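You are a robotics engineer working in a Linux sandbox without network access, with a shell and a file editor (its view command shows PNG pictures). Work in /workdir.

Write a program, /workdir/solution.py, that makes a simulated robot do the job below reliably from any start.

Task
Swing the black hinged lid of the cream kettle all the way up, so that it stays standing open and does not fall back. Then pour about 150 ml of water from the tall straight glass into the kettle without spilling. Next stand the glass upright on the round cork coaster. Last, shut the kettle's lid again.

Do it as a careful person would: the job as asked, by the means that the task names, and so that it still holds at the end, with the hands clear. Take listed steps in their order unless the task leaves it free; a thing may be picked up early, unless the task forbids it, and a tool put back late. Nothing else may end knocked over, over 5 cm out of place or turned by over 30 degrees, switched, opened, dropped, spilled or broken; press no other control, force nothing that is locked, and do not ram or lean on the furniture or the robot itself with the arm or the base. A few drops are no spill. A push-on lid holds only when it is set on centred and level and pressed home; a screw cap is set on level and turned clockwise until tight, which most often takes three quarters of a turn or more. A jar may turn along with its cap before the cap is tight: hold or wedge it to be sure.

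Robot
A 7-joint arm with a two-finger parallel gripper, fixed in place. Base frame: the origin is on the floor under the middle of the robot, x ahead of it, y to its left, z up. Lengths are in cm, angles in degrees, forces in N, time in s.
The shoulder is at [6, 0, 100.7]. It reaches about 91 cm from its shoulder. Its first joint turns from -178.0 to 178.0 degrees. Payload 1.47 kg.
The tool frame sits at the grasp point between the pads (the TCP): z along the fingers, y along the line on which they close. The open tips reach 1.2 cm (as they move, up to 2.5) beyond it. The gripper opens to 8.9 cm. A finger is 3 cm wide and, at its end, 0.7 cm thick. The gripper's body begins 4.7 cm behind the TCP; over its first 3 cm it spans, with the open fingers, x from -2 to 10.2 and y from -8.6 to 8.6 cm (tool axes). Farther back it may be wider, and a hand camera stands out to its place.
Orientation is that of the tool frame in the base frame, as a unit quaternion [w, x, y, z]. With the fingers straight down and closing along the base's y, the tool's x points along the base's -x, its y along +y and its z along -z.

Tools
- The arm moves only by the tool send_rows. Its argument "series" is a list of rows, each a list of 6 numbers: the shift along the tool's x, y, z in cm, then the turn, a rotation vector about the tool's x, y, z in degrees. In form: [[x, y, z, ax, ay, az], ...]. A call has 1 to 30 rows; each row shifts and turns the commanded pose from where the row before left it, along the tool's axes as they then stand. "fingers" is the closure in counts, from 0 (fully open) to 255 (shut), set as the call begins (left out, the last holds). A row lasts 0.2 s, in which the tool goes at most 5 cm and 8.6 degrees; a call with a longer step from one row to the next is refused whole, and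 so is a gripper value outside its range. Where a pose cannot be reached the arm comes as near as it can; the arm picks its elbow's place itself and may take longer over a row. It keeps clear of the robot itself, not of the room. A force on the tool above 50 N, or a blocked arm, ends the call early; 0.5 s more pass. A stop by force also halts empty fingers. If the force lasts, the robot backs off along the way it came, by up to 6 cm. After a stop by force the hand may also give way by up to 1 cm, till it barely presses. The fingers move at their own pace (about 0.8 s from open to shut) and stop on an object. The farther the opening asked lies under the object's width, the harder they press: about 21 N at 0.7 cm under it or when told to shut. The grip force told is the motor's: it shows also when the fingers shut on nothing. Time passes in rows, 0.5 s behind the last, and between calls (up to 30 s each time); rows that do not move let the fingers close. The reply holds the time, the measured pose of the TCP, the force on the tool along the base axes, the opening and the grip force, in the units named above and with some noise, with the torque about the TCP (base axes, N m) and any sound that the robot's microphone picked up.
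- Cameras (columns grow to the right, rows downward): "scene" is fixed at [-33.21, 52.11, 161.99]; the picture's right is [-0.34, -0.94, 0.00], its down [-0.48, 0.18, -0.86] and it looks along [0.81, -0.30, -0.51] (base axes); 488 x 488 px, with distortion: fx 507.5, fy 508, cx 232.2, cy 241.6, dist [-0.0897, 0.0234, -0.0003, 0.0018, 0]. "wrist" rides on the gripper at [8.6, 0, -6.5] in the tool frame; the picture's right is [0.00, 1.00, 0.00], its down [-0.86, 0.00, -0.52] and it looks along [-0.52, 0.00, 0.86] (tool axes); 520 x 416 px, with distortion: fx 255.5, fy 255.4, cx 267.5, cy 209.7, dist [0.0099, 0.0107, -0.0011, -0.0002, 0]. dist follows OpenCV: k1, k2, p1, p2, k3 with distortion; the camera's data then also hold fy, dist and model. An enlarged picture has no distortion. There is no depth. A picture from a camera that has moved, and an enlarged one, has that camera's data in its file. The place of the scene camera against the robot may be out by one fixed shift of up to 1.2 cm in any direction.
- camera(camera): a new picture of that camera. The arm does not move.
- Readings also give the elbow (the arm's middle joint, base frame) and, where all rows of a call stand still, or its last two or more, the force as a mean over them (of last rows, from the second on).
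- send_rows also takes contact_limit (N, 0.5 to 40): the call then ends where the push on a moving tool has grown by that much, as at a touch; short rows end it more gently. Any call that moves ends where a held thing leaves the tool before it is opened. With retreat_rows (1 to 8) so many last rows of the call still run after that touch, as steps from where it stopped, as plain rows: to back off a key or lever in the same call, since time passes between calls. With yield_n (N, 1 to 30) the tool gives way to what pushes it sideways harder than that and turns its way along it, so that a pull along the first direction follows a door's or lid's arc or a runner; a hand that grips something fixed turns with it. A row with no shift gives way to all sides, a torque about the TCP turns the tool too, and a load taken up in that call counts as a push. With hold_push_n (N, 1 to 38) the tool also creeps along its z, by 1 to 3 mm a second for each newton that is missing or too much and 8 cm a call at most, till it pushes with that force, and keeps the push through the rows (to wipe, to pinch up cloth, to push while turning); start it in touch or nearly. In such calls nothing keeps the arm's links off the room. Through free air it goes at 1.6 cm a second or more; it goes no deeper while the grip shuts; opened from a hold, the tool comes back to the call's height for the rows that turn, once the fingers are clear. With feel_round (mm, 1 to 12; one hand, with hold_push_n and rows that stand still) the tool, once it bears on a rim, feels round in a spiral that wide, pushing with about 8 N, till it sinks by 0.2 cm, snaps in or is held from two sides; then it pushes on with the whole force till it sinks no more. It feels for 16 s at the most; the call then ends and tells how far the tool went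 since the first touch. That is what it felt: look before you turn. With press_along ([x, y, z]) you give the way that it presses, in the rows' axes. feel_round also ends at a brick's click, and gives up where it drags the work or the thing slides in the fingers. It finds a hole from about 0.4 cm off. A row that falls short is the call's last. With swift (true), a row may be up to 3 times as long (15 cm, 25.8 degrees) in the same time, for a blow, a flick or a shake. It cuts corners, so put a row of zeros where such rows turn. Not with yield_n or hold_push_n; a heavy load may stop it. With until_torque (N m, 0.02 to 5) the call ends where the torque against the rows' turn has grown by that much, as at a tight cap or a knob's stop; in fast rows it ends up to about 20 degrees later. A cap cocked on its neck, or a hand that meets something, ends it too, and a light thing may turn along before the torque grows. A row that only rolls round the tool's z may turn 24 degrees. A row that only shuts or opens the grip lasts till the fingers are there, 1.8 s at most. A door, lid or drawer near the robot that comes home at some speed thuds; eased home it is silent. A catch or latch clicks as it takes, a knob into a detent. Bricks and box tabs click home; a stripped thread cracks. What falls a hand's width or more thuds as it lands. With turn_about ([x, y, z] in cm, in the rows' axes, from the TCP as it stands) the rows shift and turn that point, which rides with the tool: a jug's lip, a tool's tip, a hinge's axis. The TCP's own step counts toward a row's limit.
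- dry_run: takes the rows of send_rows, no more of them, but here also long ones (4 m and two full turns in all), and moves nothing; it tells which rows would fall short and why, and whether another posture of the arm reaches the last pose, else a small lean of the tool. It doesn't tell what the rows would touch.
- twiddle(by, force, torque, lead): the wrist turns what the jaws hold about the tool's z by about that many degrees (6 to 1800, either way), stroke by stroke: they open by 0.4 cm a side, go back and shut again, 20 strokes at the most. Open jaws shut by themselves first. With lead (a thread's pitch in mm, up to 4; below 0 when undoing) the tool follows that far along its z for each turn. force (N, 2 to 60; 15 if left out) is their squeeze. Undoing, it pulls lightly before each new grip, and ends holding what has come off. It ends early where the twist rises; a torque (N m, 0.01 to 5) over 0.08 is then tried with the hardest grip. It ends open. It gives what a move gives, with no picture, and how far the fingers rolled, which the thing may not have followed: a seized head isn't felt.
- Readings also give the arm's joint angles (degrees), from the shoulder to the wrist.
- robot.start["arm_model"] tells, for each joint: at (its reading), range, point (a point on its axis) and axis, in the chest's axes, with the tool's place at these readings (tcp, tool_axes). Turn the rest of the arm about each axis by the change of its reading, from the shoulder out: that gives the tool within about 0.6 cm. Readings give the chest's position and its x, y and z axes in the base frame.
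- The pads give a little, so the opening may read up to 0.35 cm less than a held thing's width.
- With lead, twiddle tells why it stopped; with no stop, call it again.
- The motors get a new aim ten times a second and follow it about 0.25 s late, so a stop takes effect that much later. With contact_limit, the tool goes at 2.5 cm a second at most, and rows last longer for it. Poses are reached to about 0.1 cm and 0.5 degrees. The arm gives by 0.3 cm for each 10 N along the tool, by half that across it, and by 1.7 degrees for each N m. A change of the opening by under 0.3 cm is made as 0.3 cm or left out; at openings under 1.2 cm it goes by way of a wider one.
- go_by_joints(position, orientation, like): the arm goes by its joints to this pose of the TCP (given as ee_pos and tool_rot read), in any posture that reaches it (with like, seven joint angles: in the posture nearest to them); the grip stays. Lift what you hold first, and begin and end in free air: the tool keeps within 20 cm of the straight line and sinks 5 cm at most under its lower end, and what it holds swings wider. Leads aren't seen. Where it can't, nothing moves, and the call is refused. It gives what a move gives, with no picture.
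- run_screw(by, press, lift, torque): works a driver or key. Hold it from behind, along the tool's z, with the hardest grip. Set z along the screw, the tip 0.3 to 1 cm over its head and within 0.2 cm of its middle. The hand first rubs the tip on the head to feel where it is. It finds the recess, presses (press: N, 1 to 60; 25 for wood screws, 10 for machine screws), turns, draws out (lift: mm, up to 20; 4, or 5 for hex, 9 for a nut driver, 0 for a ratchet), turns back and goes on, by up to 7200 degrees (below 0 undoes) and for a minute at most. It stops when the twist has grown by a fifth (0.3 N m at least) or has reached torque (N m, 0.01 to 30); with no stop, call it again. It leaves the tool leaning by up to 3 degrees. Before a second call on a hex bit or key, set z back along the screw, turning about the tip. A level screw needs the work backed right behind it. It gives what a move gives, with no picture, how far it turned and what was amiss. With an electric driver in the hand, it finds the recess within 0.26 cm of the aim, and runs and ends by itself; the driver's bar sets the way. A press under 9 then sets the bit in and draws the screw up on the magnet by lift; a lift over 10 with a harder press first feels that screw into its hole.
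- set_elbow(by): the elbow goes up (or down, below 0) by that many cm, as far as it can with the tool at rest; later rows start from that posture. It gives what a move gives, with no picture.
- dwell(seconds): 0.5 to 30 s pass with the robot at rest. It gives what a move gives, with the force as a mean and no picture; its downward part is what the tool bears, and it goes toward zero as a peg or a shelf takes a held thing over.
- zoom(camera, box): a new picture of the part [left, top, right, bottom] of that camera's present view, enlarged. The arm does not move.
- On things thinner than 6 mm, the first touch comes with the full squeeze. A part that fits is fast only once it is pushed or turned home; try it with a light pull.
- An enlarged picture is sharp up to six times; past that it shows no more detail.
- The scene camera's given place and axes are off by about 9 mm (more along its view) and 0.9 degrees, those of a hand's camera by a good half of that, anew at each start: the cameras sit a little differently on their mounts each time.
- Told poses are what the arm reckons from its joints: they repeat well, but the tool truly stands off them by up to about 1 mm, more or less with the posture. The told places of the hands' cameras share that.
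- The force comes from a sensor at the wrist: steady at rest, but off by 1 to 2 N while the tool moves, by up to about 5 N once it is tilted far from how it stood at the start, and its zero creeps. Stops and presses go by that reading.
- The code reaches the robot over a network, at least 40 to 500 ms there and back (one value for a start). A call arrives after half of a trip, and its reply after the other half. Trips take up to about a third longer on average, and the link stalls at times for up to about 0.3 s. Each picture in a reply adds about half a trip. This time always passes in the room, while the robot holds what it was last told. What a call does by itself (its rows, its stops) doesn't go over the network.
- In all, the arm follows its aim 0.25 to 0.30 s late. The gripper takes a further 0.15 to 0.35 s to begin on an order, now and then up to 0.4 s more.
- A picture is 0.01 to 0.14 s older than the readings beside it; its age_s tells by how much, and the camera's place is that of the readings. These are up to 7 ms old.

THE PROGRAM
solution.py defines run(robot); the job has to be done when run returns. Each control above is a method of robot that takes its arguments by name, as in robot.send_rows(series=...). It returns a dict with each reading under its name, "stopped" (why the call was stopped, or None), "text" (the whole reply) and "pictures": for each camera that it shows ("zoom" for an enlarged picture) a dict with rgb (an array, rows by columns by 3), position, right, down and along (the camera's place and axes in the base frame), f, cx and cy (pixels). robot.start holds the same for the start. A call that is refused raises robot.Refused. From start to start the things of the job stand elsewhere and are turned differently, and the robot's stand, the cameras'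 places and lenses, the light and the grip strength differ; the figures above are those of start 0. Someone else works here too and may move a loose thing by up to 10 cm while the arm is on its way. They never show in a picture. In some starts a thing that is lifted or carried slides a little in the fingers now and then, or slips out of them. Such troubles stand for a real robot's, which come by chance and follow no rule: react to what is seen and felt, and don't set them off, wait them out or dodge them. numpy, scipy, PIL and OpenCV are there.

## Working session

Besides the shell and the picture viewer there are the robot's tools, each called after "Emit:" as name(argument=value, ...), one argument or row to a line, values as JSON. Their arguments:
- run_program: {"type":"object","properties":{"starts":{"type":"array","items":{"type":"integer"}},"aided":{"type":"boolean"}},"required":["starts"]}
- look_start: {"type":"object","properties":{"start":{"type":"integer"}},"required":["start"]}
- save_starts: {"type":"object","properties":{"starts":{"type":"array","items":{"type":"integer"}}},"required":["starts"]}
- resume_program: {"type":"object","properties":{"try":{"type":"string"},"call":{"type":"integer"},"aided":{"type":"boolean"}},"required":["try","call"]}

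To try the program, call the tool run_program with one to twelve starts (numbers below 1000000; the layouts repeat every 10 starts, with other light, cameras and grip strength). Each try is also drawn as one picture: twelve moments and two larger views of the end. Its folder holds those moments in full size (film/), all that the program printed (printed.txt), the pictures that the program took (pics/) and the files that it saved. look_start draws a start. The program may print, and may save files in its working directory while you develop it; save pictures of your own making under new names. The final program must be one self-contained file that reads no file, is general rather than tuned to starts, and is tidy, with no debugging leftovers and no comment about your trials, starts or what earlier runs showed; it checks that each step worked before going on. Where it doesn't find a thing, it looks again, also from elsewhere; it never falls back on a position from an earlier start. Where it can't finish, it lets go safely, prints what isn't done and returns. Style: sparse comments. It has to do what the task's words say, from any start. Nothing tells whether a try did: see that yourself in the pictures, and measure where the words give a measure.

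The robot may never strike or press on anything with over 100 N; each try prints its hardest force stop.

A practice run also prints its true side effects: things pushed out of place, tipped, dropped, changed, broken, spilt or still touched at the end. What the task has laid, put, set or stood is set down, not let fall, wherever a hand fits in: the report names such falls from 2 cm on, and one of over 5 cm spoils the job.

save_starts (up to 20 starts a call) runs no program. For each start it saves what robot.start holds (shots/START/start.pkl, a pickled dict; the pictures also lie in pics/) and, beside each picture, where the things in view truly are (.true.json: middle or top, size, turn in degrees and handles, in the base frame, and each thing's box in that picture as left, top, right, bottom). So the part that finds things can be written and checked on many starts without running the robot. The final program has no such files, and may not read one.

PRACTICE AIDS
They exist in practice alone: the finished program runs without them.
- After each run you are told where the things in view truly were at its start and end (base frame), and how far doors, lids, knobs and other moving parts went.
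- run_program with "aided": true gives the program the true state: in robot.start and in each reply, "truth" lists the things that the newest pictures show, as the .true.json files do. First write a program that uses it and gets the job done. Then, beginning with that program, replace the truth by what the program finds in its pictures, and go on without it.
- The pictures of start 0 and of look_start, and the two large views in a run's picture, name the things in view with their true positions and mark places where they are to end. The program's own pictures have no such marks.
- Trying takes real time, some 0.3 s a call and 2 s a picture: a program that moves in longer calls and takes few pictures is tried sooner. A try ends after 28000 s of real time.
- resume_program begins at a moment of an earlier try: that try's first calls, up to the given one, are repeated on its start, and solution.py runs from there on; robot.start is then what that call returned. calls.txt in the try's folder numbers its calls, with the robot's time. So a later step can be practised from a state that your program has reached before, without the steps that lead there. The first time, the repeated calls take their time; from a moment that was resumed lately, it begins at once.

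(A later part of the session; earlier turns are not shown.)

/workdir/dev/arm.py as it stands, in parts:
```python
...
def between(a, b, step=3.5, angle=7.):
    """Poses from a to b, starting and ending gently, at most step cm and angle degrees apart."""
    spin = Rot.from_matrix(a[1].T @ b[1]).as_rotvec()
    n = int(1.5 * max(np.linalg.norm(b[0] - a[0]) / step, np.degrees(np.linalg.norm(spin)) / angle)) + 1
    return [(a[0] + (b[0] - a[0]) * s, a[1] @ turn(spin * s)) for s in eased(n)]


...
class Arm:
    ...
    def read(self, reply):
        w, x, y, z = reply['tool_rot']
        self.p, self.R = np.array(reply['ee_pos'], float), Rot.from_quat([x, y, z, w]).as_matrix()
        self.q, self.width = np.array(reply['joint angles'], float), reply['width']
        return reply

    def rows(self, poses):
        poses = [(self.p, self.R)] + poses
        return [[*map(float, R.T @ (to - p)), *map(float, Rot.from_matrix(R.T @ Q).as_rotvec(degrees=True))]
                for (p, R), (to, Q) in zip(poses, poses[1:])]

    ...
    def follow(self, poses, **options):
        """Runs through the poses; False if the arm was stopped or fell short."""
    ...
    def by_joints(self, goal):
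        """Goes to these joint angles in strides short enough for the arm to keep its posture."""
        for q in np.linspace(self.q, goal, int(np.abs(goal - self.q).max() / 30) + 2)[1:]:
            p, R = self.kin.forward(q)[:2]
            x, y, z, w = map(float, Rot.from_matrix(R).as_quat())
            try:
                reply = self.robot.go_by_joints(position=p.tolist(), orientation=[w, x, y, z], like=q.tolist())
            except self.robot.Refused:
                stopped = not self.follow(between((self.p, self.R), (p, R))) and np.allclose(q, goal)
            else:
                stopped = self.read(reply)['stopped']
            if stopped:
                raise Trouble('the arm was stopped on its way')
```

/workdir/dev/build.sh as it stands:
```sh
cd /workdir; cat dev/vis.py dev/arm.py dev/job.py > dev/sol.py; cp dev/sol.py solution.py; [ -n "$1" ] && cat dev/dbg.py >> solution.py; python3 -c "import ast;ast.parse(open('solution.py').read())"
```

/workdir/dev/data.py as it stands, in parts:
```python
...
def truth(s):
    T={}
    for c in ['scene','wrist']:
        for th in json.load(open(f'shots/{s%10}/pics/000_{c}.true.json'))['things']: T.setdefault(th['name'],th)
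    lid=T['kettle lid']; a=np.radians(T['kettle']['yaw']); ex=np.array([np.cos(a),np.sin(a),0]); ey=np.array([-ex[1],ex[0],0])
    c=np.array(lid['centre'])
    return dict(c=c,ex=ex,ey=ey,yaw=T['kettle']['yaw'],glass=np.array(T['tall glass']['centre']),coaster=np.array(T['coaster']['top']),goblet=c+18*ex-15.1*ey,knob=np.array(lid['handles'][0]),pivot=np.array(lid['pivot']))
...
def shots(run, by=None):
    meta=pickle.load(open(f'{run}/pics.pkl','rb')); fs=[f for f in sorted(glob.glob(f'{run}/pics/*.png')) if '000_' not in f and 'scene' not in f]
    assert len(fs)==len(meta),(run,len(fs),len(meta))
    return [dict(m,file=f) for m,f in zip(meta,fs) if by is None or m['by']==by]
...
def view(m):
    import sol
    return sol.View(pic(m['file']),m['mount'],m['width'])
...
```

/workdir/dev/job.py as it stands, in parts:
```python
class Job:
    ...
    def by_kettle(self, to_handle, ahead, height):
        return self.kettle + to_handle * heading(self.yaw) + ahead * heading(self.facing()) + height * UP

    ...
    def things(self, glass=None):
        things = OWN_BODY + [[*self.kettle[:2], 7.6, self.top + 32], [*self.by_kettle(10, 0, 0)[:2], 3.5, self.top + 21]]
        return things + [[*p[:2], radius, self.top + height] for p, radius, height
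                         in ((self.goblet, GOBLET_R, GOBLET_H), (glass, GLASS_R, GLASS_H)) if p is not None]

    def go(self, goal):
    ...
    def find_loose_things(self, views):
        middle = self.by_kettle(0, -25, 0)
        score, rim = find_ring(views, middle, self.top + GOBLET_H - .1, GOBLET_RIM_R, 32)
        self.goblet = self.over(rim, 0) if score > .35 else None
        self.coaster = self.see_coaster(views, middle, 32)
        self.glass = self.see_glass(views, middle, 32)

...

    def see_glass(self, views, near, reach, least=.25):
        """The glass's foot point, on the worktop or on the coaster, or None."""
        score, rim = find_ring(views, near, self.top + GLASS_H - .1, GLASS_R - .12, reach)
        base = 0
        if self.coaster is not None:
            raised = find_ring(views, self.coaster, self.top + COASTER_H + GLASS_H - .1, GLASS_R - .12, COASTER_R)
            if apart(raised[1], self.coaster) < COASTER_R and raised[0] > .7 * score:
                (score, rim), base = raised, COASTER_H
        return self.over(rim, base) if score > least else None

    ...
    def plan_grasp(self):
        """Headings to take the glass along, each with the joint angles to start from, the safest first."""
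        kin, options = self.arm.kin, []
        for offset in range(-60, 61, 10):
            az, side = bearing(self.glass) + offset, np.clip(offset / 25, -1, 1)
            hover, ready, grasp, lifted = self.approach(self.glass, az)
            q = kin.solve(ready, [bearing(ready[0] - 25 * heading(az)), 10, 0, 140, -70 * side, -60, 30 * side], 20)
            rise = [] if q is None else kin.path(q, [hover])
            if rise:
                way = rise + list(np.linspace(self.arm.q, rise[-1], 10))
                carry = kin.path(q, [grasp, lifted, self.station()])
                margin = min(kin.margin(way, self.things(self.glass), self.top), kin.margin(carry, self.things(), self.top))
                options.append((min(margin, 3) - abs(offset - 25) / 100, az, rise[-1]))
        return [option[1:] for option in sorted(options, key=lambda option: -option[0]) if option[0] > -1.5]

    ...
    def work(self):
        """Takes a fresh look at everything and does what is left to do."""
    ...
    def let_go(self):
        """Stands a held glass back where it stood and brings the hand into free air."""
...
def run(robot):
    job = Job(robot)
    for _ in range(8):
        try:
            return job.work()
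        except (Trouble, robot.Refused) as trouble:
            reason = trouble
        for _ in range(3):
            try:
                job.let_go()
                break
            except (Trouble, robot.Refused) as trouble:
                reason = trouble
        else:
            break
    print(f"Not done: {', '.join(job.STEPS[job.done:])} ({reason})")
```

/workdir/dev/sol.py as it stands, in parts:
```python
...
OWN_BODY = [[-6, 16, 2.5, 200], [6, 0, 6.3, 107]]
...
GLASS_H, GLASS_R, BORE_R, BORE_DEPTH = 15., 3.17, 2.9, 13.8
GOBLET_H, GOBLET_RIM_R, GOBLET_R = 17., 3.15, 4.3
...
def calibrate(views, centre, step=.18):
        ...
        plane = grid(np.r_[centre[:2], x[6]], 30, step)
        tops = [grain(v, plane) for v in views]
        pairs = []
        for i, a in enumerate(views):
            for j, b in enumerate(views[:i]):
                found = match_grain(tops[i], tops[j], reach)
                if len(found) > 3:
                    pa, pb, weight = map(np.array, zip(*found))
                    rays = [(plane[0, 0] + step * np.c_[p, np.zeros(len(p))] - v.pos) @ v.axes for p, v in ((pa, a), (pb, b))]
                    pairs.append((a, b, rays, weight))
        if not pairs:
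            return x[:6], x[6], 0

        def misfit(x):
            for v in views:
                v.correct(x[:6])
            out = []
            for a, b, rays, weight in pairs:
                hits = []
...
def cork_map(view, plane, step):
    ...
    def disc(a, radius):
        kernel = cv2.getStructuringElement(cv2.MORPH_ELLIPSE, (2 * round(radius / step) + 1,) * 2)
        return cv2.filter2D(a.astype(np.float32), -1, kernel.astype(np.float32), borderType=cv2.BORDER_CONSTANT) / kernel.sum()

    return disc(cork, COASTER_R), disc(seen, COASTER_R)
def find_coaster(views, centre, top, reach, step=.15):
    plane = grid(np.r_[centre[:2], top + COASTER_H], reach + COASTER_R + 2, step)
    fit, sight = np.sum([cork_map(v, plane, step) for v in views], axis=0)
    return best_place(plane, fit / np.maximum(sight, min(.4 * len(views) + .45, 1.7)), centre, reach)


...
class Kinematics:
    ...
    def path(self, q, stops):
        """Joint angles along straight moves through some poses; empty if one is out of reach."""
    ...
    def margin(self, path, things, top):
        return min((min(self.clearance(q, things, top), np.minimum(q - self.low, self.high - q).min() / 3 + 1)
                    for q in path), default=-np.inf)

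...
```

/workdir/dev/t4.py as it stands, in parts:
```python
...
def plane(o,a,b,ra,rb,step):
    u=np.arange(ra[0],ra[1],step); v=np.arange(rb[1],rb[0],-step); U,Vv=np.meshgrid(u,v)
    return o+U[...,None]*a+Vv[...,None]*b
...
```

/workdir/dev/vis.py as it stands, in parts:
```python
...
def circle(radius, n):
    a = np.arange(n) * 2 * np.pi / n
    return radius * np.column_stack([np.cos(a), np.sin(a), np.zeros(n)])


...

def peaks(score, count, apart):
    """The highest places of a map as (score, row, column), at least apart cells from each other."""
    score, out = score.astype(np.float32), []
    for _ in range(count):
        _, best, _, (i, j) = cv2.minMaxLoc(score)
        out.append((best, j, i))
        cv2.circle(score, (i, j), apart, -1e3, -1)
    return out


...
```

```bash
cd /workdir; for r in runs/018_*; do echo $r; grep 'read_level\|tip_glass\]\|find_water' $r/log.txt | cut -c1-110; done; cat dev/wet.py; python3 dev/wet.py 18
```

```text
runs/018_start10
PIC 14 read_level
PIC 15 read_level
[find_water] [-0.01  0.04 -5.68] 0.92
[read_level] 214.45 [ 5.35 -0.   -1.93] [ 0.94  0.   -0.34] 4.82
PIC 16 read_level
PIC 17 read_level
[find_water] [-0.03 -0.09 -5.65] 0.88
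[read_level] 215.40 [ 5.34 -0.   -1.79] [ 0.94  0.   -0.34] 4.52
[tip_glass] 214.45 59.45 59.62
PIC 19 read_level
PIC 20 read_level
[find_water] [ -0.13  -0.19 -11.16] 0.87
[read_level] 69.68 [ 5.37 -0.   -1.76] [ 0.94  0.   -0.34] 3.27
runs/018_start11
PIC 14 read_level
PIC 15 read_level
[find_water] [-0.05 -0.02 -5.43] 0.83
[read_level] 221.02 [ 4.31 -0.   -1.46] [ 0.94  0.   -0.34] 5.05
PIC 29 read_level
PIC 30 read_level
[find_water] [-0.08  0.1  -5.51] 0.76
[read_level] 218.98 [ 6.59 -0.   -2.47] [ 0.94 -0.   -0.34] 4.87
PIC 31 read_level
PIC 32 read_level
[find_water] [-0.05 -0.01 -5.43] 0.81
[read_level] 221.26 [ 6.58 -0.   -2.33] [ 0.94 -0.   -0.34] 4.54
[tip_glass] 218.98 63.98 65.20
PIC 34 read_level
PIC 35 read_level
[find_water] [ -0.07   0.08 -11.05] 1.00
[read_level] 72.68 [ 6.57 -0.   -2.29] [ 0.94 -0.   -0.34] 3.03
runs/018_start12
PIC 14 read_level
PIC 15 read_level
[find_water] [-0.06  0.04 -5.27] 0.72
[read_level] 225.42 [ 6.14 -0.   -2.31] [ 0.94  0.   -0.34] 4.83
PIC 16 read_level
PIC 17 read_level
[find_water] [ 0.11  0.02 -5.3 ] 0.60
[read_level] 224.65 [ 6.12 -0.   -2.46] [ 0.94  0.   -0.34] 4.48
[tip_glass] 224.65 69.65 70.83
PIC 19 read_level
PIC 20 read_level
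[find_water] [  0.71   0.02 -11.02] 0.89
[read_level] 72.83 [ 6.11 -0.   -2.48] [ 0.92  0.   -0.4 ] 2.91
runs/018_start13
PIC 14 read_level
PIC 15 read_level
[find_water] [-0.28 -0.32 -5.47] 0.84
[read_level] 219.70 [ 6.19 -0.   -1.66] [ 0.96  0.   -0.26] 4.87
PIC 16 read_level
PIC 17 read_level
[find_water] [-0.39 -0.37 -5.47] 0.60
[read_level] 219.34 [ 6.28 -0.   -1.72] [ 0.96  0.   -0.26] 4.83
[tip_glass] 219.34 64.34 63.38
PIC 19 read_level
PIC 20 read_level
[find_water] [  0.02   0.13 -13.64] 0.22
[read_level] None [ 6.28 -0.   -1.76] [ 0.96  0.   -0.26] 3.55
runs/018_start15
PIC 14 read_level
PIC 15 read_level
[find_water] [ 0.04  0.33 -5.22] 0.70
[read_level] 226.47 [ 6.23 -0.   -2.32] [ 0.91  0.   -0.4 ] 4.15
PIC 16 read_level
PIC 17 read_level
[find_water] [ 0.35  0.46 -5.13] 0.85
[read_level] 228.32 [ 6.08 -0.   -2.51] [ 0.91  0.   -0.4 ] 4.24
[tip_glass] 226.47 71.47 72.66
PIC 19 read_level
PIC 20 read_level
[find_water] [  1.13   1.37 -10.99] 0.86
[read_level] 70.54 [ 6.04 -0.   -2.39] [ 0.87  0.   -0.49] 2.69
runs/018_start17
PIC 14 read_level
PIC 15 read_level
[find_water] [ 0.13 -1.31 -5.37] 0.47
[read_level] 218.56 [ 3.12 -0.   -0.1 ] [ 0.94  0.   -0.34] 4.65
PIC 29 read_level
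PIC 30 read_level
[find_water] [-0.06  0.01 -6.02] 0.76
[read_level] 205.47 [ 6.66 -0.   -2.26] [ 0.94 -0.   -0.34] 4.91
PIC 31 read_level
PIC 32 read_level
[find_water] [ 0.07  0.1  -6.01] 0.62
[read_level] 205.76 [ 6.69 -0.   -2.4 ] [ 0.94 -0.   -0.34] 4.62
[tip_glass] 205.47 50.47 53.84
PIC 34 read_level
PIC 35 read_level
[find_water] [  0.07   0.15 -11.58] 0.87
[read_level] 58.66 [ 6.67 -0.   -2.3 ] [ 0.94 -0.   -0.34] 3.49
import sys; sys.path.insert(0,'dev')
from data import *
import cv2
from sol import *
ims=[]
for r in runs(*map(int,sys.argv[1:])):
    S=shots(r); c=[m for m in S if m['by']=='back_off']
    if not c: continue
    m=c[-1]; v=view(m); A=rot(UP,m['yaw']); pl=grid(np.zeros(3),14,.11)[::-1]+[-2,-8,0.3]
    im=v.sample(v.rgb,m['kettle']+pl@A.T)[0].astype(np.uint8).copy(); cv2.putText(im,r[5:],(5,20),0,.6,(255,0,0),2)
    m=[m for m in S if m['by']=='lid_is_up'][-2]; v=view(m); u=v.project(m['kettle']+[[0,0,17]])[0].astype(int); h=im.shape[0]
    im2=cv2.resize(v.rgb[u[1]-95:u[1]+95,u[0]-105:u[0]+85],(h,h)).astype(np.uint8)
    ims.append(np.hstack([im,im2]))
sheet(ims,2 if len(ims)<5 else 3)
```

View /tmp/m.png

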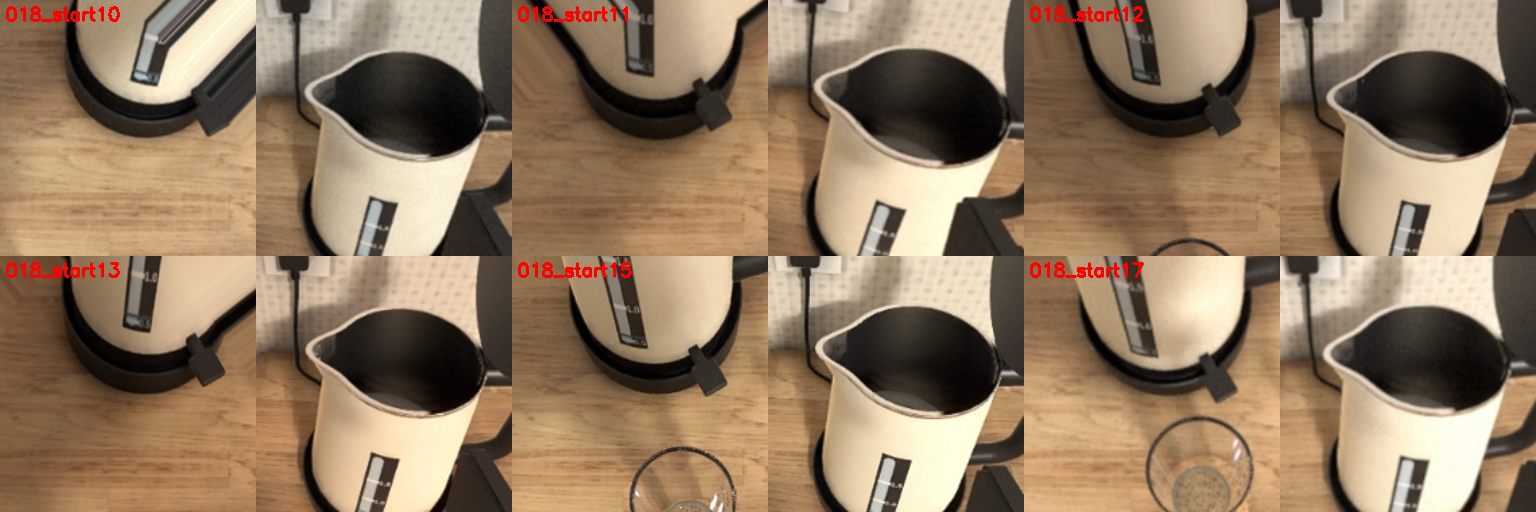

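```bash
cd /workdir; head -6 runs/017_start16/log.txt | cut -c1-220; python3 - <<'E'
a=open('dev/arm.py').read()
a=a.replace('''                stopped = not self.follow(between((self.p, self.R), (p, R))) and np.allclose(q, goal)
            else:
                stopped = self.read(reply)['stopped']
            if stopped:
''','''                reply = self.robot.send_rows(series=self.rows(between((self.p, self.R), (p, R))[:30]))
            if self.read(reply)['stopped']:
''')
open('dev/arm.py','w').write(a)
j=open('dev/job.py').read()
j=j.replace('''    job = Job(robot)
    for _ in range(8):
        try:
            return job.work()
        except (Trouble, robot.Refused) as trouble:
            reason = trouble
        for _ in range(3):
            try:
                job.let_go()
                break
            except (Trouble, robot.Refused) as trouble:
''','''    job, faults = Job(robot), (Trouble, robot.Refused, ValueError, cv2.error)
    for _ in range(8):
        try:
            return job.work()
        except faults as trouble:
            reason = trouble
        for _ in range(3):
            try:
                job.let_go()
                break
            except faults as trouble:
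''')
j=j.replace('''    def see_glass(self, views, near, reach, least=.25):''','''    def see_glass(self, views, near, reach, least):''').replace("self.glass = self.see_glass(views, middle, 32)","self.glass = self.see_glass(views, middle, 32, .25)")
open('dev/job.py','w').write(j)
v=open('dev/vis.py').read()
v=v.replace('''def peaks(score, count, apart):
    """The highest places of a map as (score, row, column), at least apart cells from each other."""''','''def peaks(score, count, gap):
    """The highest places of a map as (score, row, column), at least gap cells from each other."""''').replace("cv2.circle(score, (i, j), apart, -1e3, -1)","cv2.circle(score, (i, j), gap, -1e3, -1)")
open('dev/vis.py','w').write(v)
E
sh dev/build.sh; python3 - <<'E'
import ast,re
src=open('/workdir/solution.py').read(); t=ast.parse(src)
names=[n.name for n in ast.walk(t) if isinstance(n,(ast.FunctionDef,ast.ClassDef))]
for n in t.body:
    if isinstance(n,ast.Assign):
        for x in ast.walk(n.targets[0]):
            if isinstance(x,ast.Name): names.append(x.id)
print('unused:',[n for n in names if len(re.findall(r'\b'+n+r'\b',src))<2])
print('long:',[(i+1,len(l)) for i,l in enumerate(src.splitlines()) if len(l)>120], len(src.splitlines()))
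E
```

```text
[route] DETOUR [ 43.  -1.  37.  83. -24.  99. -22.]
REFUSED go_by_joints [40.31010389049878, 26.47957361261443, 109.22489568342692, 58.66003677434806, -42.52420594242334, 134.02150632988528, -38.76524605568767] it found no way there; nothing moved
[follow] True 5 [ 47.  33. 116.  57. -51. 140. -34.] err [ 0.07  0.03 -0.  ] 1.80 [0.2, 0.1, 0.0] [0.0, 0.02, -0.01] 8.88  
[by_joints] [ 43.  -1.  37.  83. -24.  99. -22.] [-13.   0.  13.  -0.   0.   0.   0.] 6.00 
[by_joints] [ 47. -37.  -0. 115.   0.  52.  -0.]  8.60 
PIC 1 spot_kettle
unused: ['run']
long: [(157, 126), (316, 127), (605, 121), (766, 124)] 1023
```

```bash
cd /workdir; python3 - <<'E'
v=open('dev/vis.py').read()
v=v.replace('''                    rays = [(plane[0, 0] + step * np.c_[p, np.zeros(len(p))] - v.pos) @ v.axes for p, v in ((pa, a), (pb, b))]
''','''                    rays = [(plane[0, 0] + step * np.c_[p, np.zeros(len(p))] - v.pos) @ v.axes
                            for p, v in ((pa, a), (pb, b))]
''')
v=v.replace('''        return cv2.filter2D(a.astype(np.float32), -1, kernel.astype(np.float32), borderType=cv2.BORDER_CONSTANT) / kernel.sum()
''','''        return cv2.filter2D(a.astype(np.float32), -1, kernel / kernel.sum(), borderType=cv2.BORDER_CONSTANT)
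''')
open('dev/vis.py','w').write(v)
j=open('dev/job.py').read()
j=j.replace('''        things = OWN_BODY + [[*self.kettle[:2], 7.6, self.top + 32], [*self.by_kettle(10, 0, 0)[:2], 3.5, self.top + 21]]
        return things + [[*p[:2], radius, self.top + height] for p, radius, height
                         in ((self.goblet, GOBLET_R, GOBLET_H), (glass, GLASS_R, GLASS_H)) if p is not None]
''','''        """What stands in the arm's way, as upright cylinders."""
        things = ((self.kettle, 7.6, 32), (self.by_kettle(10, 0, 0), 3.5, 21), (self.goblet, GOBLET_R, GOBLET_H),
                  (glass, GLASS_R, GLASS_H))
        return OWN_BODY + [[*p[:2], radius, self.top + height] for p, radius, height in things if p is not None]
''')
j=j.replace('''                margin = min(kin.margin(way, self.things(self.glass), self.top), kin.margin(carry, self.things(), self.top))
''','''                margin = min(kin.margin(way, self.things(self.glass), self.top),
                             kin.margin(carry, self.things(), self.top))
''')
open('dev/job.py','w').write(j)
E
sh dev/build.sh; cat > /tmp/a.py <<'E'
import sys; sys.path.insert(0,'/workdir/dev')
from sol import *
from data import *
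S=shots('runs/018_start10'); V=[view(m) for m in S if m['by']=='survey']; m=S[-1]
print(find_coaster(V,m['kettle']+[-17,-17,0],m['top'],32), truth(10)['coaster'])
E
python3 /tmp/a.py; grep find_coaster runs/018_start10/log.txt; sh dev/build.sh dbg
```

```text
(np.float32(0.9622043), array([23.36, 31.71, 91.6 ])) [22.8 31.3 91.6]
[find_coaster] 7 0.97 [22.68 31.19 91.6 ]
[find_coaster] 1 0.96 [22.78 31.89 91.6 ]
[find_coaster] 2 0.81 [22.88 30.04 91.6 ]
```

Emit:
run_program(
  starts=[500000,731841,48212,905563,3174,266035,817756,64027,390498,152669,999999,7770],
)

```text
start 500000: the program ran to its end; ended at 208 s after 123 calls; force stops 0; side effects: none; picture: runs/019_start500000/film.png
truly, at the start (base frame, cm): kettle lid middle [54.0, 44.8, 112.5], turned to -0.0 degrees (shut 0.0, open 82.0); tall glass middle [36.7, 38.4, 98.5], turned 17.0 degrees; kettle middle [56.0, 42.8, 102.4], turned -45.0 degrees; coaster top [22.8, 31.3, 91.6], turned 143.0 degrees; sponge middle [44.4, 11.9, 92.6]
truly, at the end (base frame, cm): kettle lid middle [54.1, 44.7, 112.5], turned to -0.0 degrees (shut 0.0, open 82.0); tall glass middle [22.8, 31.0, 99.1], turned 38.0 degrees; kettle middle [56.0, 42.7, 102.4], turned -45.0 degrees; coaster top [22.8, 31.3, 91.6], turned 143.0 degrees; kettle switch middle [51.0, 34.1, 94.8], turned to 0.0 degrees (shut 0.0, open 14.0); used goblet middle [56.1, 21.4, 99.5], turned -135.0 degrees; kettle base middle [53.8, 45.0, 92.1], turned -45.0 degrees; coaster middle [22.8, 31.3, 91.3], turned 143.0 degrees; kettle base plug middle [59.2, 66.3, 110.0], turned -45.0 degrees; sponge middle [44.4, 11.9, 92.6]; kettle base cord middle [58.3, 62.0, 95.6]; top sink unit drawer middle [45.6, 28.8, 77.9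], slid to 0.0 (shut 0.0, open 47.5)
truly, parts that move: kettle lid turns from 0 (shut) to 82 (open) degrees: -0 at the start, -0 to 82 on the way, -0 at the end; kettle switch turns from 0 (shut) to 14 (open) degrees: 0 at the start, 0 to 0 on the way, 0 at the end; top sink unit drawer slides from 0 (shut) to 475 (open) mm: 0 at the start, 0 to 0 on the way, 0 at the end; tap spout turns from 0 (shut) to 60 (open) degrees: 0 at the start, 0 to 0 on the way, 0 at the end; second sink unit drawer slides from 0 (shut) to 475 (open) mm: 0 at the start, 0 to 0 on the way, 0 at the end
224 225 81 <click>

start 731841: the program ran to its end; ended at 216 s after 122 calls; force stops 0; side effects: none; picture: runs/019_start731841/film.png
truly, at the start (base frame, cm): kettle lid middle [54.0, 51.8, 112.5], turned to -0.0 degrees (shut 0.0, open 82.0); tall glass middle [35.1, 38.9, 98.5], turned -60.0 degrees; kettle middle [56.0, 49.8, 102.4], turned -45.0 degrees; coaster top [25.8, 27.8, 91.6], turned -50.0 degrees; coaster middle [25.8, 27.8, 91.3], turned -50.0 degrees
truly, at the end (base frame, cm): kettle lid middle [54.0, 51.9, 112.5], turned to -0.0 degrees (shut 0.0, open 82.0); tall glass middle [25.7, 28.1, 99.1], turned -48.0 degrees; kettle middle [55.9, 49.9, 102.4], turned -45.0 degrees; coaster top [25.8, 27.8, 91.6], turned -50.0 degrees; kettle switch middle [50.8, 41.3, 94.8], turned to 0.0 degrees (shut 0.0, open 14.0); used goblet middle [56.1, 28.5, 99.5], turned -135.0 degrees; kettle base middle [53.7, 52.1, 92.1], turned -45.0 degrees; kettle base plug middle [59.2, 73.4, 110.0], turned -45.0 degrees; coaster middle [25.8, 27.8, 91.3], turned -50.0 degrees; sponge middle [44.4, 19.0, 92.6]; kettle base cord middle [58.3,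 69.1, 95.6]
truly, parts that move: kettle lid turns from 0 (shut) to 82 (open) degrees: -0 at the start, -0 to 82 on the way, -0 at the end; kettle switch turns from 0 (shut) to 14 (open) degrees: 0 at the start, 0 to 0 on the way, 0 at the end; top sink unit drawer slides from 0 (shut) to 475 (open) mm: 0 at the start, 0 to 0 on the way, 0 at the end; tap spout turns from 0 (shut) to 60 (open) degrees: 0 at the start, 0 to 0 on the way, 0 at the end
205 207 59 <click>

start 48212: the program ran to its end; ended at 248 s after 124 calls; force stops 0; side effects: none; picture: runs/019_start48212/film.png
truly, at the start (base frame, cm): kettle lid middle [69.9, -6.5, 112.5], turned to -0.0 degrees (shut 0.0, open 82.0); tall glass middle [48.3, 4.3, 98.5], turned -55.0 degrees; kettle middle [69.8, -9.3, 102.4], turned -90.0 degrees; coaster top [40.1, -9.8, 91.6], turned -70.0 degrees; sponge middle [39.8, -23.0, 92.6]
truly, at the end (base frame, cm): kettle lid middle [69.8, -6.5, 112.5], turned to -0.0 degrees (shut 0.0, open 82.0); tall glass middle [40.4, -9.3, 99.1], turned -65.0 degrees; kettle middle [69.8, -9.3, 102.4], turned -90.0 degrees; kettle switch middle [60.1, -11.7, 94.8], turned to 0.0 degrees (shut 0.0, open 14.0); used goblet middle [54.8, -24.5, 99.5], turned -180.0 degrees; kettle base middle [69.8, -6.2, 92.1], turned -90.0 degrees; coaster middle [40.1, -9.8, 91.3], turned -70.0 degrees; kettle base plug middle [88.8, 5.0, 110.0], turned -90.0 degrees; sponge middle [39.8, -23.0, 92.6]; kettle base cord middle [85.1, 2.6, 95.6]; top sink unit drawer middle [52.6, -11.9, 77.9], slid to 0.0 (shut 0.0, open 47.5)
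truly, parts that move: kettle lid turns from 0 (shut) to 82 (open) degrees: -0 at the start, -0 to 82 on the way, -0 at the end; kettle switch turns from 0 (shut) to 14 (open) degrees: 0 at the start, 0 to 0 on the way, 0 at the end; top sink unit drawer slides from 0 (shut) to 475 (open) mm: 0 at the start, 0 to 0 on the way, 0 at the end; second sink unit drawer slides from 0 (shut) to 475 (open) mm: 0 at the start, 0 to 0 on the way, 0 at the end; tap spout turns from 0 (shut) to 60 (open) degrees: 0 at the start, 0 to 0 on the way, 0 at the end
218 220 65 <click>

start 905563: the program ran to its end; ended at 220 s after 123 calls; force stops 0; side effects: none; picture: runs/019_start905563/film.png
truly, at the start (base frame, cm): kettle lid middle [54.0, 44.8, 112.5], turned to -0.0 degrees (shut 0.0, open 82.0); tall glass middle [43.9, 29.9, 98.5], turned -151.0 degrees; kettle middle [56.0, 42.7, 102.4], turned -45.0 degrees; coaster top [22.0, 23.8, 91.6], turned -22.0 degrees; used goblet middle [56.1, 21.4, 99.5], turned -135.0 degrees; sponge middle [44.4, 11.9, 92.6]; coaster middle [22.0, 23.8, 91.3], turned -22.0 degrees
truly, at the end (base frame, cm): kettle lid middle [54.1, 44.7, 112.5], turned to -0.0 degrees (shut 0.0, open 82.0); tall glass middle [21.8, 23.8, 99.1], turned -122.0 degrees; kettle middle [56.0, 42.7, 102.4], turned -45.0 degrees; kettle switch middle [50.9, 34.1, 94.8], turned to 0.0 degrees (shut 0.0, open 14.0); used goblet middle [56.1, 21.4, 99.5], turned -135.0 degrees; kettle base middle [53.8, 44.9, 92.1], turned -45.0 degrees; kettle base plug middle [59.3, 66.3, 110.0], turned -45.0 degrees; coaster middle [22.0, 23.8, 91.3], turned -22.0 degrees; sponge middle [44.4, 11.9, 92.6]; kettle base cord middle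 [58.3, 62.0, 95.6]
truly, parts that move: kettle lid turns from 0 (shut) to 82 (open) degrees: -0 at the start, -0 to 82 on the way, -0 at the end; kettle switch turns from 0 (shut) to 14 (open) degrees: 0 at the start, 0 to 0 on the way, 0 at the end; top sink unit drawer slides from 0 (shut) to 475 (open) mm: 0 at the start, 0 to 0 on the way, 0 at the end
219 218 74 <click>

start 3174: the program ran to its end; ended at 200 s after 115 calls; force stops 0; side effects: none; picture: runs/019_start3174/film.png
truly, at the start (base frame, cm): kettle lid middle [6.6, 64.9, 112.5], turned to -0.0 degrees (shut 0.0, open 82.0); tall glass middle [-1.1, 42.6, 98.5], turned 94.0 degrees; kettle middle [9.4, 64.8, 102.4], turned 0.0 degrees; coaster top [9.8, 44.7, 91.6], turned 84.0 degrees; used goblet middle [24.5, 49.8, 99.5], turned -90.0 degrees; sponge middle [23.0, 34.8, 92.6]
truly, at the end (base frame, cm): kettle lid middle [6.7, 64.8, 112.5], turned to -0.0 degrees (shut 0.0, open 82.0); tall glass middle [9.7, 44.7, 99.1], turned 70.0 degrees; kettle middle [9.5, 64.7, 102.4], turned 0.0 degrees; kettle switch middle [11.9, 55.1, 94.8], turned to 0.0 degrees (shut 0.0, open 14.0); coaster middle [9.8, 44.7, 91.3], turned 84.0 degrees; used goblet middle [24.5, 49.8, 99.5], turned -90.0 degrees; kettle base middle [6.2, 64.8, 92.1], turned 0.0 degrees; kettle base plug middle [-5.0, 83.8, 110.0], turned 0.0 degrees; sponge middle [23.0, 34.8, 92.6]; kettle base cord middle [-2.6, 80.1, 95.6]; top sink unit drawer middle [11.9, 47.6, 77.9], slid to 0.0 (shut 0.0, open 47.5)
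truly, parts that move: kettle lid turns from 0 (shut) to 82 (open) degrees: -0 at the start, -0 to 82 on the way, -0 at the end; kettle switch turns from 0 (shut) to 14 (open) degrees: 0 at the start, 0 to 0 on the way, 0 at the end; top sink unit drawer slides from 0 (shut) to 475 (open) mm: 0 at the start, 0 to 0 on the way, 0 at the end; second sink unit drawer slides from 0 (shut) to 475 (open) mm: 0 at the start, 0 to 0 on the way, 0 at the end
205 208 54 <click>

start 266035: the program ran to its end; ended at 220 s after 122 calls; force stops 0; side effects: none; picture: runs/019_start266035/film.png
truly, at the start (base frame, cm): kettle lid middle [54.0, 44.8, 112.5], turned to -0.0 degrees (shut 0.0, open 82.0); tall glass middle [33.7, 34.7, 98.5], turned -44.0 degrees; kettle middle [56.0, 42.8, 102.4], turned -45.0 degrees; coaster top [38.5, 24.3, 91.6], turned 36.0 degrees
truly, at the end (base frame, cm): kettle lid middle [54.1, 44.7, 112.5], turned to -0.0 degrees (shut 0.0, open 82.0); tall glass middle [38.6, 24.3, 99.1], turned -59.0 degrees; kettle middle [56.1, 42.7, 102.4], turned -44.0 degrees; kettle switch middle [51.1, 34.1, 94.8], turned to 0.0 degrees (shut 0.0, open 14.0); used goblet middle [56.1, 21.4, 99.5], turned -135.0 degrees; coaster middle [38.5, 24.3, 91.3], turned 36.0 degrees; kettle base middle [53.7, 45.0, 92.1], turned -45.0 degrees; kettle base plug middle [59.2, 66.3, 110.0], turned -45.0 degrees; sponge middle [44.4, 11.9, 92.6]; kettle base cord middle [58.3, 62.0, 95.6]; top sink unit drawer middle [45.6, 28.8, 77.9], slid to 0.0 (shut 0.0, open 47.5)
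truly, parts that move: kettle lid turns from 0 (shut) to 82 (open) degrees: -0 at the start, -0 to 82 on the way, -0 at the end; kettle switch turns from 0 (shut) to 14 (open) degrees: 0 at the start, 0 to 0 on the way, 0 at the end; top sink unit drawer slides from 0 (shut) to 475 (open) mm: 0 at the start, 0 to 0 on the way, 0 at the end; second sink unit drawer slides from 0 (shut) to 475 (open) mm: 0 at the start, 0 to 0 on the way, 0 at the end
225 225 74 <click>

start 817756: the program ran to its end; ended at 210 s after 123 calls; force stops 0; side effects: none; picture: runs/019_start817756/film.png
truly, at the start (base frame, cm): kettle lid middle [54.0, 51.8, 112.5], turned to -0.0 degrees (shut 0.0, open 82.0); tall glass middle [31.3, 50.6, 98.5], turned 134.0 degrees; kettle middle [56.0, 49.8, 102.4], turned -45.0 degrees; coaster top [35.1, 37.0, 91.6], turned 82.0 degrees
truly, at the end (base frame, cm): kettle lid middle [54.0, 51.9, 112.5], turned to -0.0 degrees (shut 0.0, open 82.0); tall glass middle [35.2, 37.0, 99.1], turned 122.0 degrees; kettle middle [56.0, 49.9, 102.4], turned -44.0 degrees; kettle switch middle [51.0, 41.3, 94.8], turned to 0.0 degrees (shut 0.0, open 14.0); coaster middle [35.1, 37.0, 91.3], turned 82.0 degrees; used goblet middle [56.1, 28.5, 99.5], turned -135.0 degrees; kettle base middle [53.7, 52.1, 92.1], turned -45.0 degrees; kettle base plug middle [59.2, 73.4, 110.0], turned -45.0 degrees; sponge middle [44.4, 19.0, 92.6]; kettle base cord middle [58.3, 69.1, 95.6]; top sink unit drawer middle [45.6, 35.9, 77.9], slid to 0.0 (shut 0.0, open 47.5)
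truly, parts that move: kettle lid turns from 0 (shut) to 82 (open) degrees: -0 at the start, -0 to 82 on the way, -0 at the end; kettle switch turns from 0 (shut) to 14 (open) degrees: 0 at the start, 0 to 0 on the way, 0 at the end; top sink unit drawer slides from 0 (shut) to 475 (open) mm: 0 at the start, 0 to 0 on the way, 0 at the end; tap spout turns from 0 (shut) to 60 (open) degrees: 0 at the start, 0 to 0 on the way, 0 at the end
209 213 63 <click>

start 64027: the program ran to its end; ended at 233 s after 123 calls; force stops 0; side effects: none; picture: runs/019_start64027/film.png
truly, at the start (base frame, cm): kettle lid middle [57.6, 41.2, 112.5], turned to -0.0 degrees (shut 0.0, open 82.0); tall glass middle [30.9, 36.6, 98.5], turned 67.0 degrees; kettle middle [59.5, 39.2, 102.4], turned -45.0 degrees; coaster top [45.9, 24.0, 91.6], turned 126.0 degrees; used goblet middle [59.6, 17.9, 99.5], turned -135.0 degrees; sponge middle [47.9, 8.4, 92.6]; coaster middle [45.9, 24.0, 91.3], turned 126.0 degrees
truly, at the end (base frame, cm): kettle lid middle [57.5, 41.2, 112.5], turned to -0.0 degrees (shut 0.0, open 82.0); tall glass middle [45.8, 24.2, 99.1], turned 43.0 degrees; kettle middle [59.5, 39.1, 102.4], turned -45.0 degrees; kettle switch middle [54.3, 30.6, 94.8], turned to 0.0 degrees (shut 0.0, open 14.0); coaster middle [45.9, 24.0, 91.3], turned 126.0 degrees; used goblet middle [59.6, 17.9, 99.5], turned -135.0 degrees; kettle base middle [57.3, 41.4, 92.1], turned -45.0 degrees; kettle base plug middle [62.8, 62.8, 110.0], turned -45.0 degrees; kettle base cord middle [61.8, 58.4, 95.6]; top sink unit drawer middle [49.2, 25.3, 77.9], slid to 0.0 (shut 0.0, open 47.5)
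truly, parts that move: kettle lid turns from 0 (shut) to 82 (open) degrees: -0 at the start, -0 to 81.9 on the way, -0 at the end; kettle switch turns from 0 (shut) to 14 (open) degrees: 0 at the start, 0 to 0 on the way, 0 at the end; top sink unit drawer slides from 0 (shut) to 475 (open) mm: 0 at the start, 0 to 0 on the way, 0 at the end; second sink unit drawer slides from 0 (shut) to 475 (open) mm: 0 at the start, 0 to 0 on the way, 0 at the end; tap spout turns from 0 (shut) to 60 (open) degrees: 0 at the start, 0 to 0 on the way, 0 at the end
215 216 62 <click>

start 390498: the program ran to its end; ended at 240 s after 127 calls; force stops 0; side effects: none; picture: runs/019_start390498/film.png
truly, at the start (base frame, cm): kettle lid middle [57.6, 48.3, 112.5], turned to -0.0 degrees (shut 0.0, open 82.0); tall glass middle [25.5, 26.3, 98.5], turned -58.0 degrees; kettle middle [59.5, 46.3, 102.4], turned -45.0 degrees; coaster top [37.9, 34.1, 91.6], turned 109.0 degrees
truly, at the end (base frame, cm): kettle lid middle [57.6, 48.3, 112.5], turned to -0.0 degrees (shut 0.0, open 82.0); tall glass middle [37.8, 34.4, 99.1], turned -84.0 degrees; kettle middle [59.5, 46.3, 102.4], turned -44.0 degrees; kettle switch middle [54.5, 37.7, 94.8], turned to 0.0 degrees (shut 0.0, open 14.0); coaster middle [37.9, 34.1, 91.3], turned 109.0 degrees; used goblet middle [59.6, 25.0, 99.5], turned -135.0 degrees; kettle base middle [57.3, 48.5, 92.1], turned -45.0 degrees; kettle base plug middle [62.8, 69.9, 110.0], turned -45.0 degrees; sponge middle [47.9, 15.4, 92.6]; kettle base cord middle [61.8, 65.5, 95.6]; top sink unit drawer middle [49.2, 32.3, 77.9], slid to 0.0 (shut 0.0, open 47.5)
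truly, parts that move: kettle lid turns from 0 (shut) to 82 (open) degrees: -0 at the start, -0 to 82 on the way, -0 at the end; kettle switch turns from 0 (shut) to 14 (open) degrees: 0 at the start, 0 to 0 on the way, 0 at the end; top sink unit drawer slides from 0 (shut) to 475 (open) mm: 0 at the start, 0 to 0 on the way, 0 at the end; second sink unit drawer slides from 0 (shut) to 475 (open) mm: 0 at the start, 0 to 0 on the way, 0 at the end; tap spout turns from 0 (shut) to 60 (open) degrees: 0 at the start, 0 to 0 on the way, 0 at the end
202 201 52 <click>

start 152669: the program ran to its end; ended at 212 s after 120 calls; force stops 0; side effects: none; picture: runs/019_start152669/film.png
truly, at the start (base frame, cm): kettle lid middle [57.6, 41.2, 112.5], turned to -0.0 degrees (shut 0.0, open 82.0); tall glass middle [28.6, 17.3, 98.5], turned -151.0 degrees; kettle middle [59.5, 39.2, 102.4], turned -45.0 degrees; coaster top [51.0, 24.5, 91.6], turned 39.0 degrees; sponge middle [47.9, 8.4, 92.6]
truly, at the end (base frame, cm): kettle lid middle [57.6, 41.2, 112.5], turned to -0.0 degrees (shut 0.0, open 82.0); tall glass middle [50.7, 25.0, 99.1], turned 151.0 degrees; kettle middle [59.5, 39.2, 102.4], turned -45.0 degrees; coaster top [51.0, 24.5, 91.6], turned 39.0 degrees; kettle switch middle [54.4, 30.7, 94.8], turned to 0.0 degrees (shut 0.0, open 14.0); used goblet middle [59.6, 17.9, 99.5], turned -135.0 degrees; coaster middle [51.0, 24.5, 91.3], turned 39.0 degrees; kettle base middle [57.3, 41.4, 92.1], turned -45.0 degrees; kettle base plug middle [62.8, 62.8, 110.0], turned -45.0 degrees; sponge middle [47.9, 8.4, 92.6]; kettle base cord middle [61.8, 58.5, 95.6]; top sink unit drawer middle [49.2, 25.3, 77.9], slid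 to 0.0 (shut 0.0, open 47.5)
truly, parts that move: kettle lid turns from 0 (shut) to 82 (open) degrees: -0 at the start, -0 to 82 on the way, -0 at the end; kettle switch turns from 0 (shut) to 14 (open) degrees: 0 at the start, 0 to 0 on the way, 0 at the end; top sink unit drawer slides from 0 (shut) to 475 (open) mm: 0 at the start, 0 to 0 on the way, 0 at the end; second sink unit drawer slides from 0 (shut) to 475 (open) mm: 0 at the start, 0 to 0 on the way, 0 at the end; tap spout turns from 0 (shut) to 60 (open) degrees: 0 at the start, 0 to 0 on the way, 0 at the end
215 215 66 <click>

start 999999: the program ran to its end; ended at 233 s after 130 calls; force stops 0; side effects: none; picture: runs/019_start999999/film.png
truly, at the start (base frame, cm): kettle lid middle [57.6, 41.2, 112.5], turned to -0.0 degrees (shut 0.0, open 82.0); tall glass middle [28.6, 17.3, 98.5], turned -151.0 degrees; kettle middle [59.5, 39.2, 102.4], turned -45.0 degrees; coaster top [51.0, 24.5, 91.6], turned 39.0 degrees; sponge middle [47.9, 8.4, 92.6]
truly, at the end (base frame, cm): kettle lid middle [57.6, 41.2, 112.5], turned to -0.0 degrees (shut 0.0, open 82.0); tall glass middle [50.6, 24.9, 99.1], turned 151.0 degrees; kettle middle [59.5, 39.2, 102.4], turned -45.0 degrees; coaster top [51.0, 24.5, 91.6], turned 39.0 degrees; kettle switch middle [54.4, 30.7, 94.8], turned to 0.0 degrees (shut 0.0, open 14.0); used goblet middle [59.6, 17.9, 99.5], turned -135.0 degrees; coaster middle [51.0, 24.5, 91.3], turned 39.0 degrees; kettle base middle [57.3, 41.4, 92.1], turned -45.0 degrees; kettle base plug middle [62.8, 62.8, 110.0], turned -45.0 degrees; sponge middle [47.9, 8.4, 92.6]; kettle base cord middle [61.8, 58.5, 95.6]; top sink unit drawer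 middle [49.2, 25.3, 77.9], slid to 0.0 (shut 0.0, open 47.5)
truly, parts that move: kettle lid turns from 0 (shut) to 82 (open) degrees: -0 at the start, -0 to 82 on the way, -0 at the end; kettle switch turns from 0 (shut) to 14 (open) degrees: 0 at the start, 0 to 0 on the way, 0 at the end; top sink unit drawer slides from 0 (shut) to 475 (open) mm: 0 at the start, 0 to 0 on the way, 0 at the end; second sink unit drawer slides from 0 (shut) to 475 (open) mm: 0 at the start, 0 to 0 on the way, 0 at the end
REFUSED 219 219 68 <click>

start 7770: the program ran to its end; ended at 210 s after 123 calls; force stops 0; side effects: none; picture: runs/019_start7770/film.png
truly, at the start (base frame, cm): kettle lid middle [54.0, 44.8, 112.5], turned to -0.0 degrees (shut 0.0, open 82.0); tall glass middle [36.7, 38.4, 98.5], turned 17.0 degrees; kettle middle [56.0, 42.8, 102.4], turned -45.0 degrees; coaster top [22.8, 31.3, 91.6], turned 143.0 degrees; sponge middle [44.4, 11.9, 92.6]; used goblet middle [56.1, 21.4, 99.5], turned -135.0 degrees
truly, at the end (base frame, cm): kettle lid middle [54.1, 44.7, 112.5], turned to -0.0 degrees (shut 0.0, open 82.0); tall glass middle [22.9, 31.0, 99.1], turned 39.0 degrees; kettle middle [56.0, 42.7, 102.4], turned -45.0 degrees; kettle switch middle [50.9, 34.2, 94.8], turned to 0.0 degrees (shut 0.0, open 14.0); used goblet middle [56.1, 21.4, 99.5], turned -135.0 degrees; kettle base middle [53.7, 45.0, 92.1], turned -45.0 degrees; coaster middle [22.8, 31.3, 91.3], turned 143.0 degrees; kettle base plug middle [59.2, 66.3, 110.0], turned -45.0 degrees; kettle base cord middle [58.3, 62.0, 95.6]
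truly, parts that move: kettle lid turns from 0 (shut) to 82 (open) degrees: -0 at the start, -0 to 82 on the way, -0 at the end; kettle switch turns from 0 (shut) to 14 (open) degrees: 0 at the start, 0 to 0 on the way, 0 at the end; tap spout turns from 0 (shut) to 60 (open) degrees: 0 at the start, 0 to 0 on the way, 0 at the end
220 221 74 <click>
```

```bash
cd /workdir; python3 dev/wet.py 19; grep -n -B3 -A4 REFUSED runs/019_start999999/log.txt | cut -c1-200; for r in runs/019_*; do grep by_joints $r/log.txt | grep '\] *\[.*\] *\[' | cut -c13-110 | awk -F'[][]' '{n=split($4,a," "); m=0; for(i=1;i<=n;i++){x=a[i]+0; if(x<0)x=-x; if(x>m)m=x}; if(m>10) print}'; done
```

```text
1-[by_joints] [ 40. -37.  -0. 115.  -0.  52.   0.]  7.40 
2-PIC 1 spot_kettle
3-[fit_kettle] 1 [58.69 41.74 91.  ] 314.19 0.41
4:REFUSED go_by_joints [111.11087204742975, -37.3570494374589, -0.00040439070531714727, 115.07839219926434, -0.01466893950908899, 52.272438894504944, 0.01739877847160535] it found no way there; nothin
5-[by_joints] [111. -37.  -0. 115.  -0.  52.   0.] [-16.  -2.   5.   1.   8.   1.  -6.] 12.90 
6-PIC 2 spot_kettle
7-[by_joints] [ 85. -37.  -0. 115.  -0.  52.   0.]  15.30 
8-PIC 3 spot_kettle
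[ 78.   4. -30. 101.  87.  86. -20.] [-16.  -0.  17.  -0.  -1.  -1.   0.] 176.10 
[111. -37.  -0. 115.  -0.  52.   0.] [-16.  -2.   5.   1.   8.   1.  -6.] 12.90 
```

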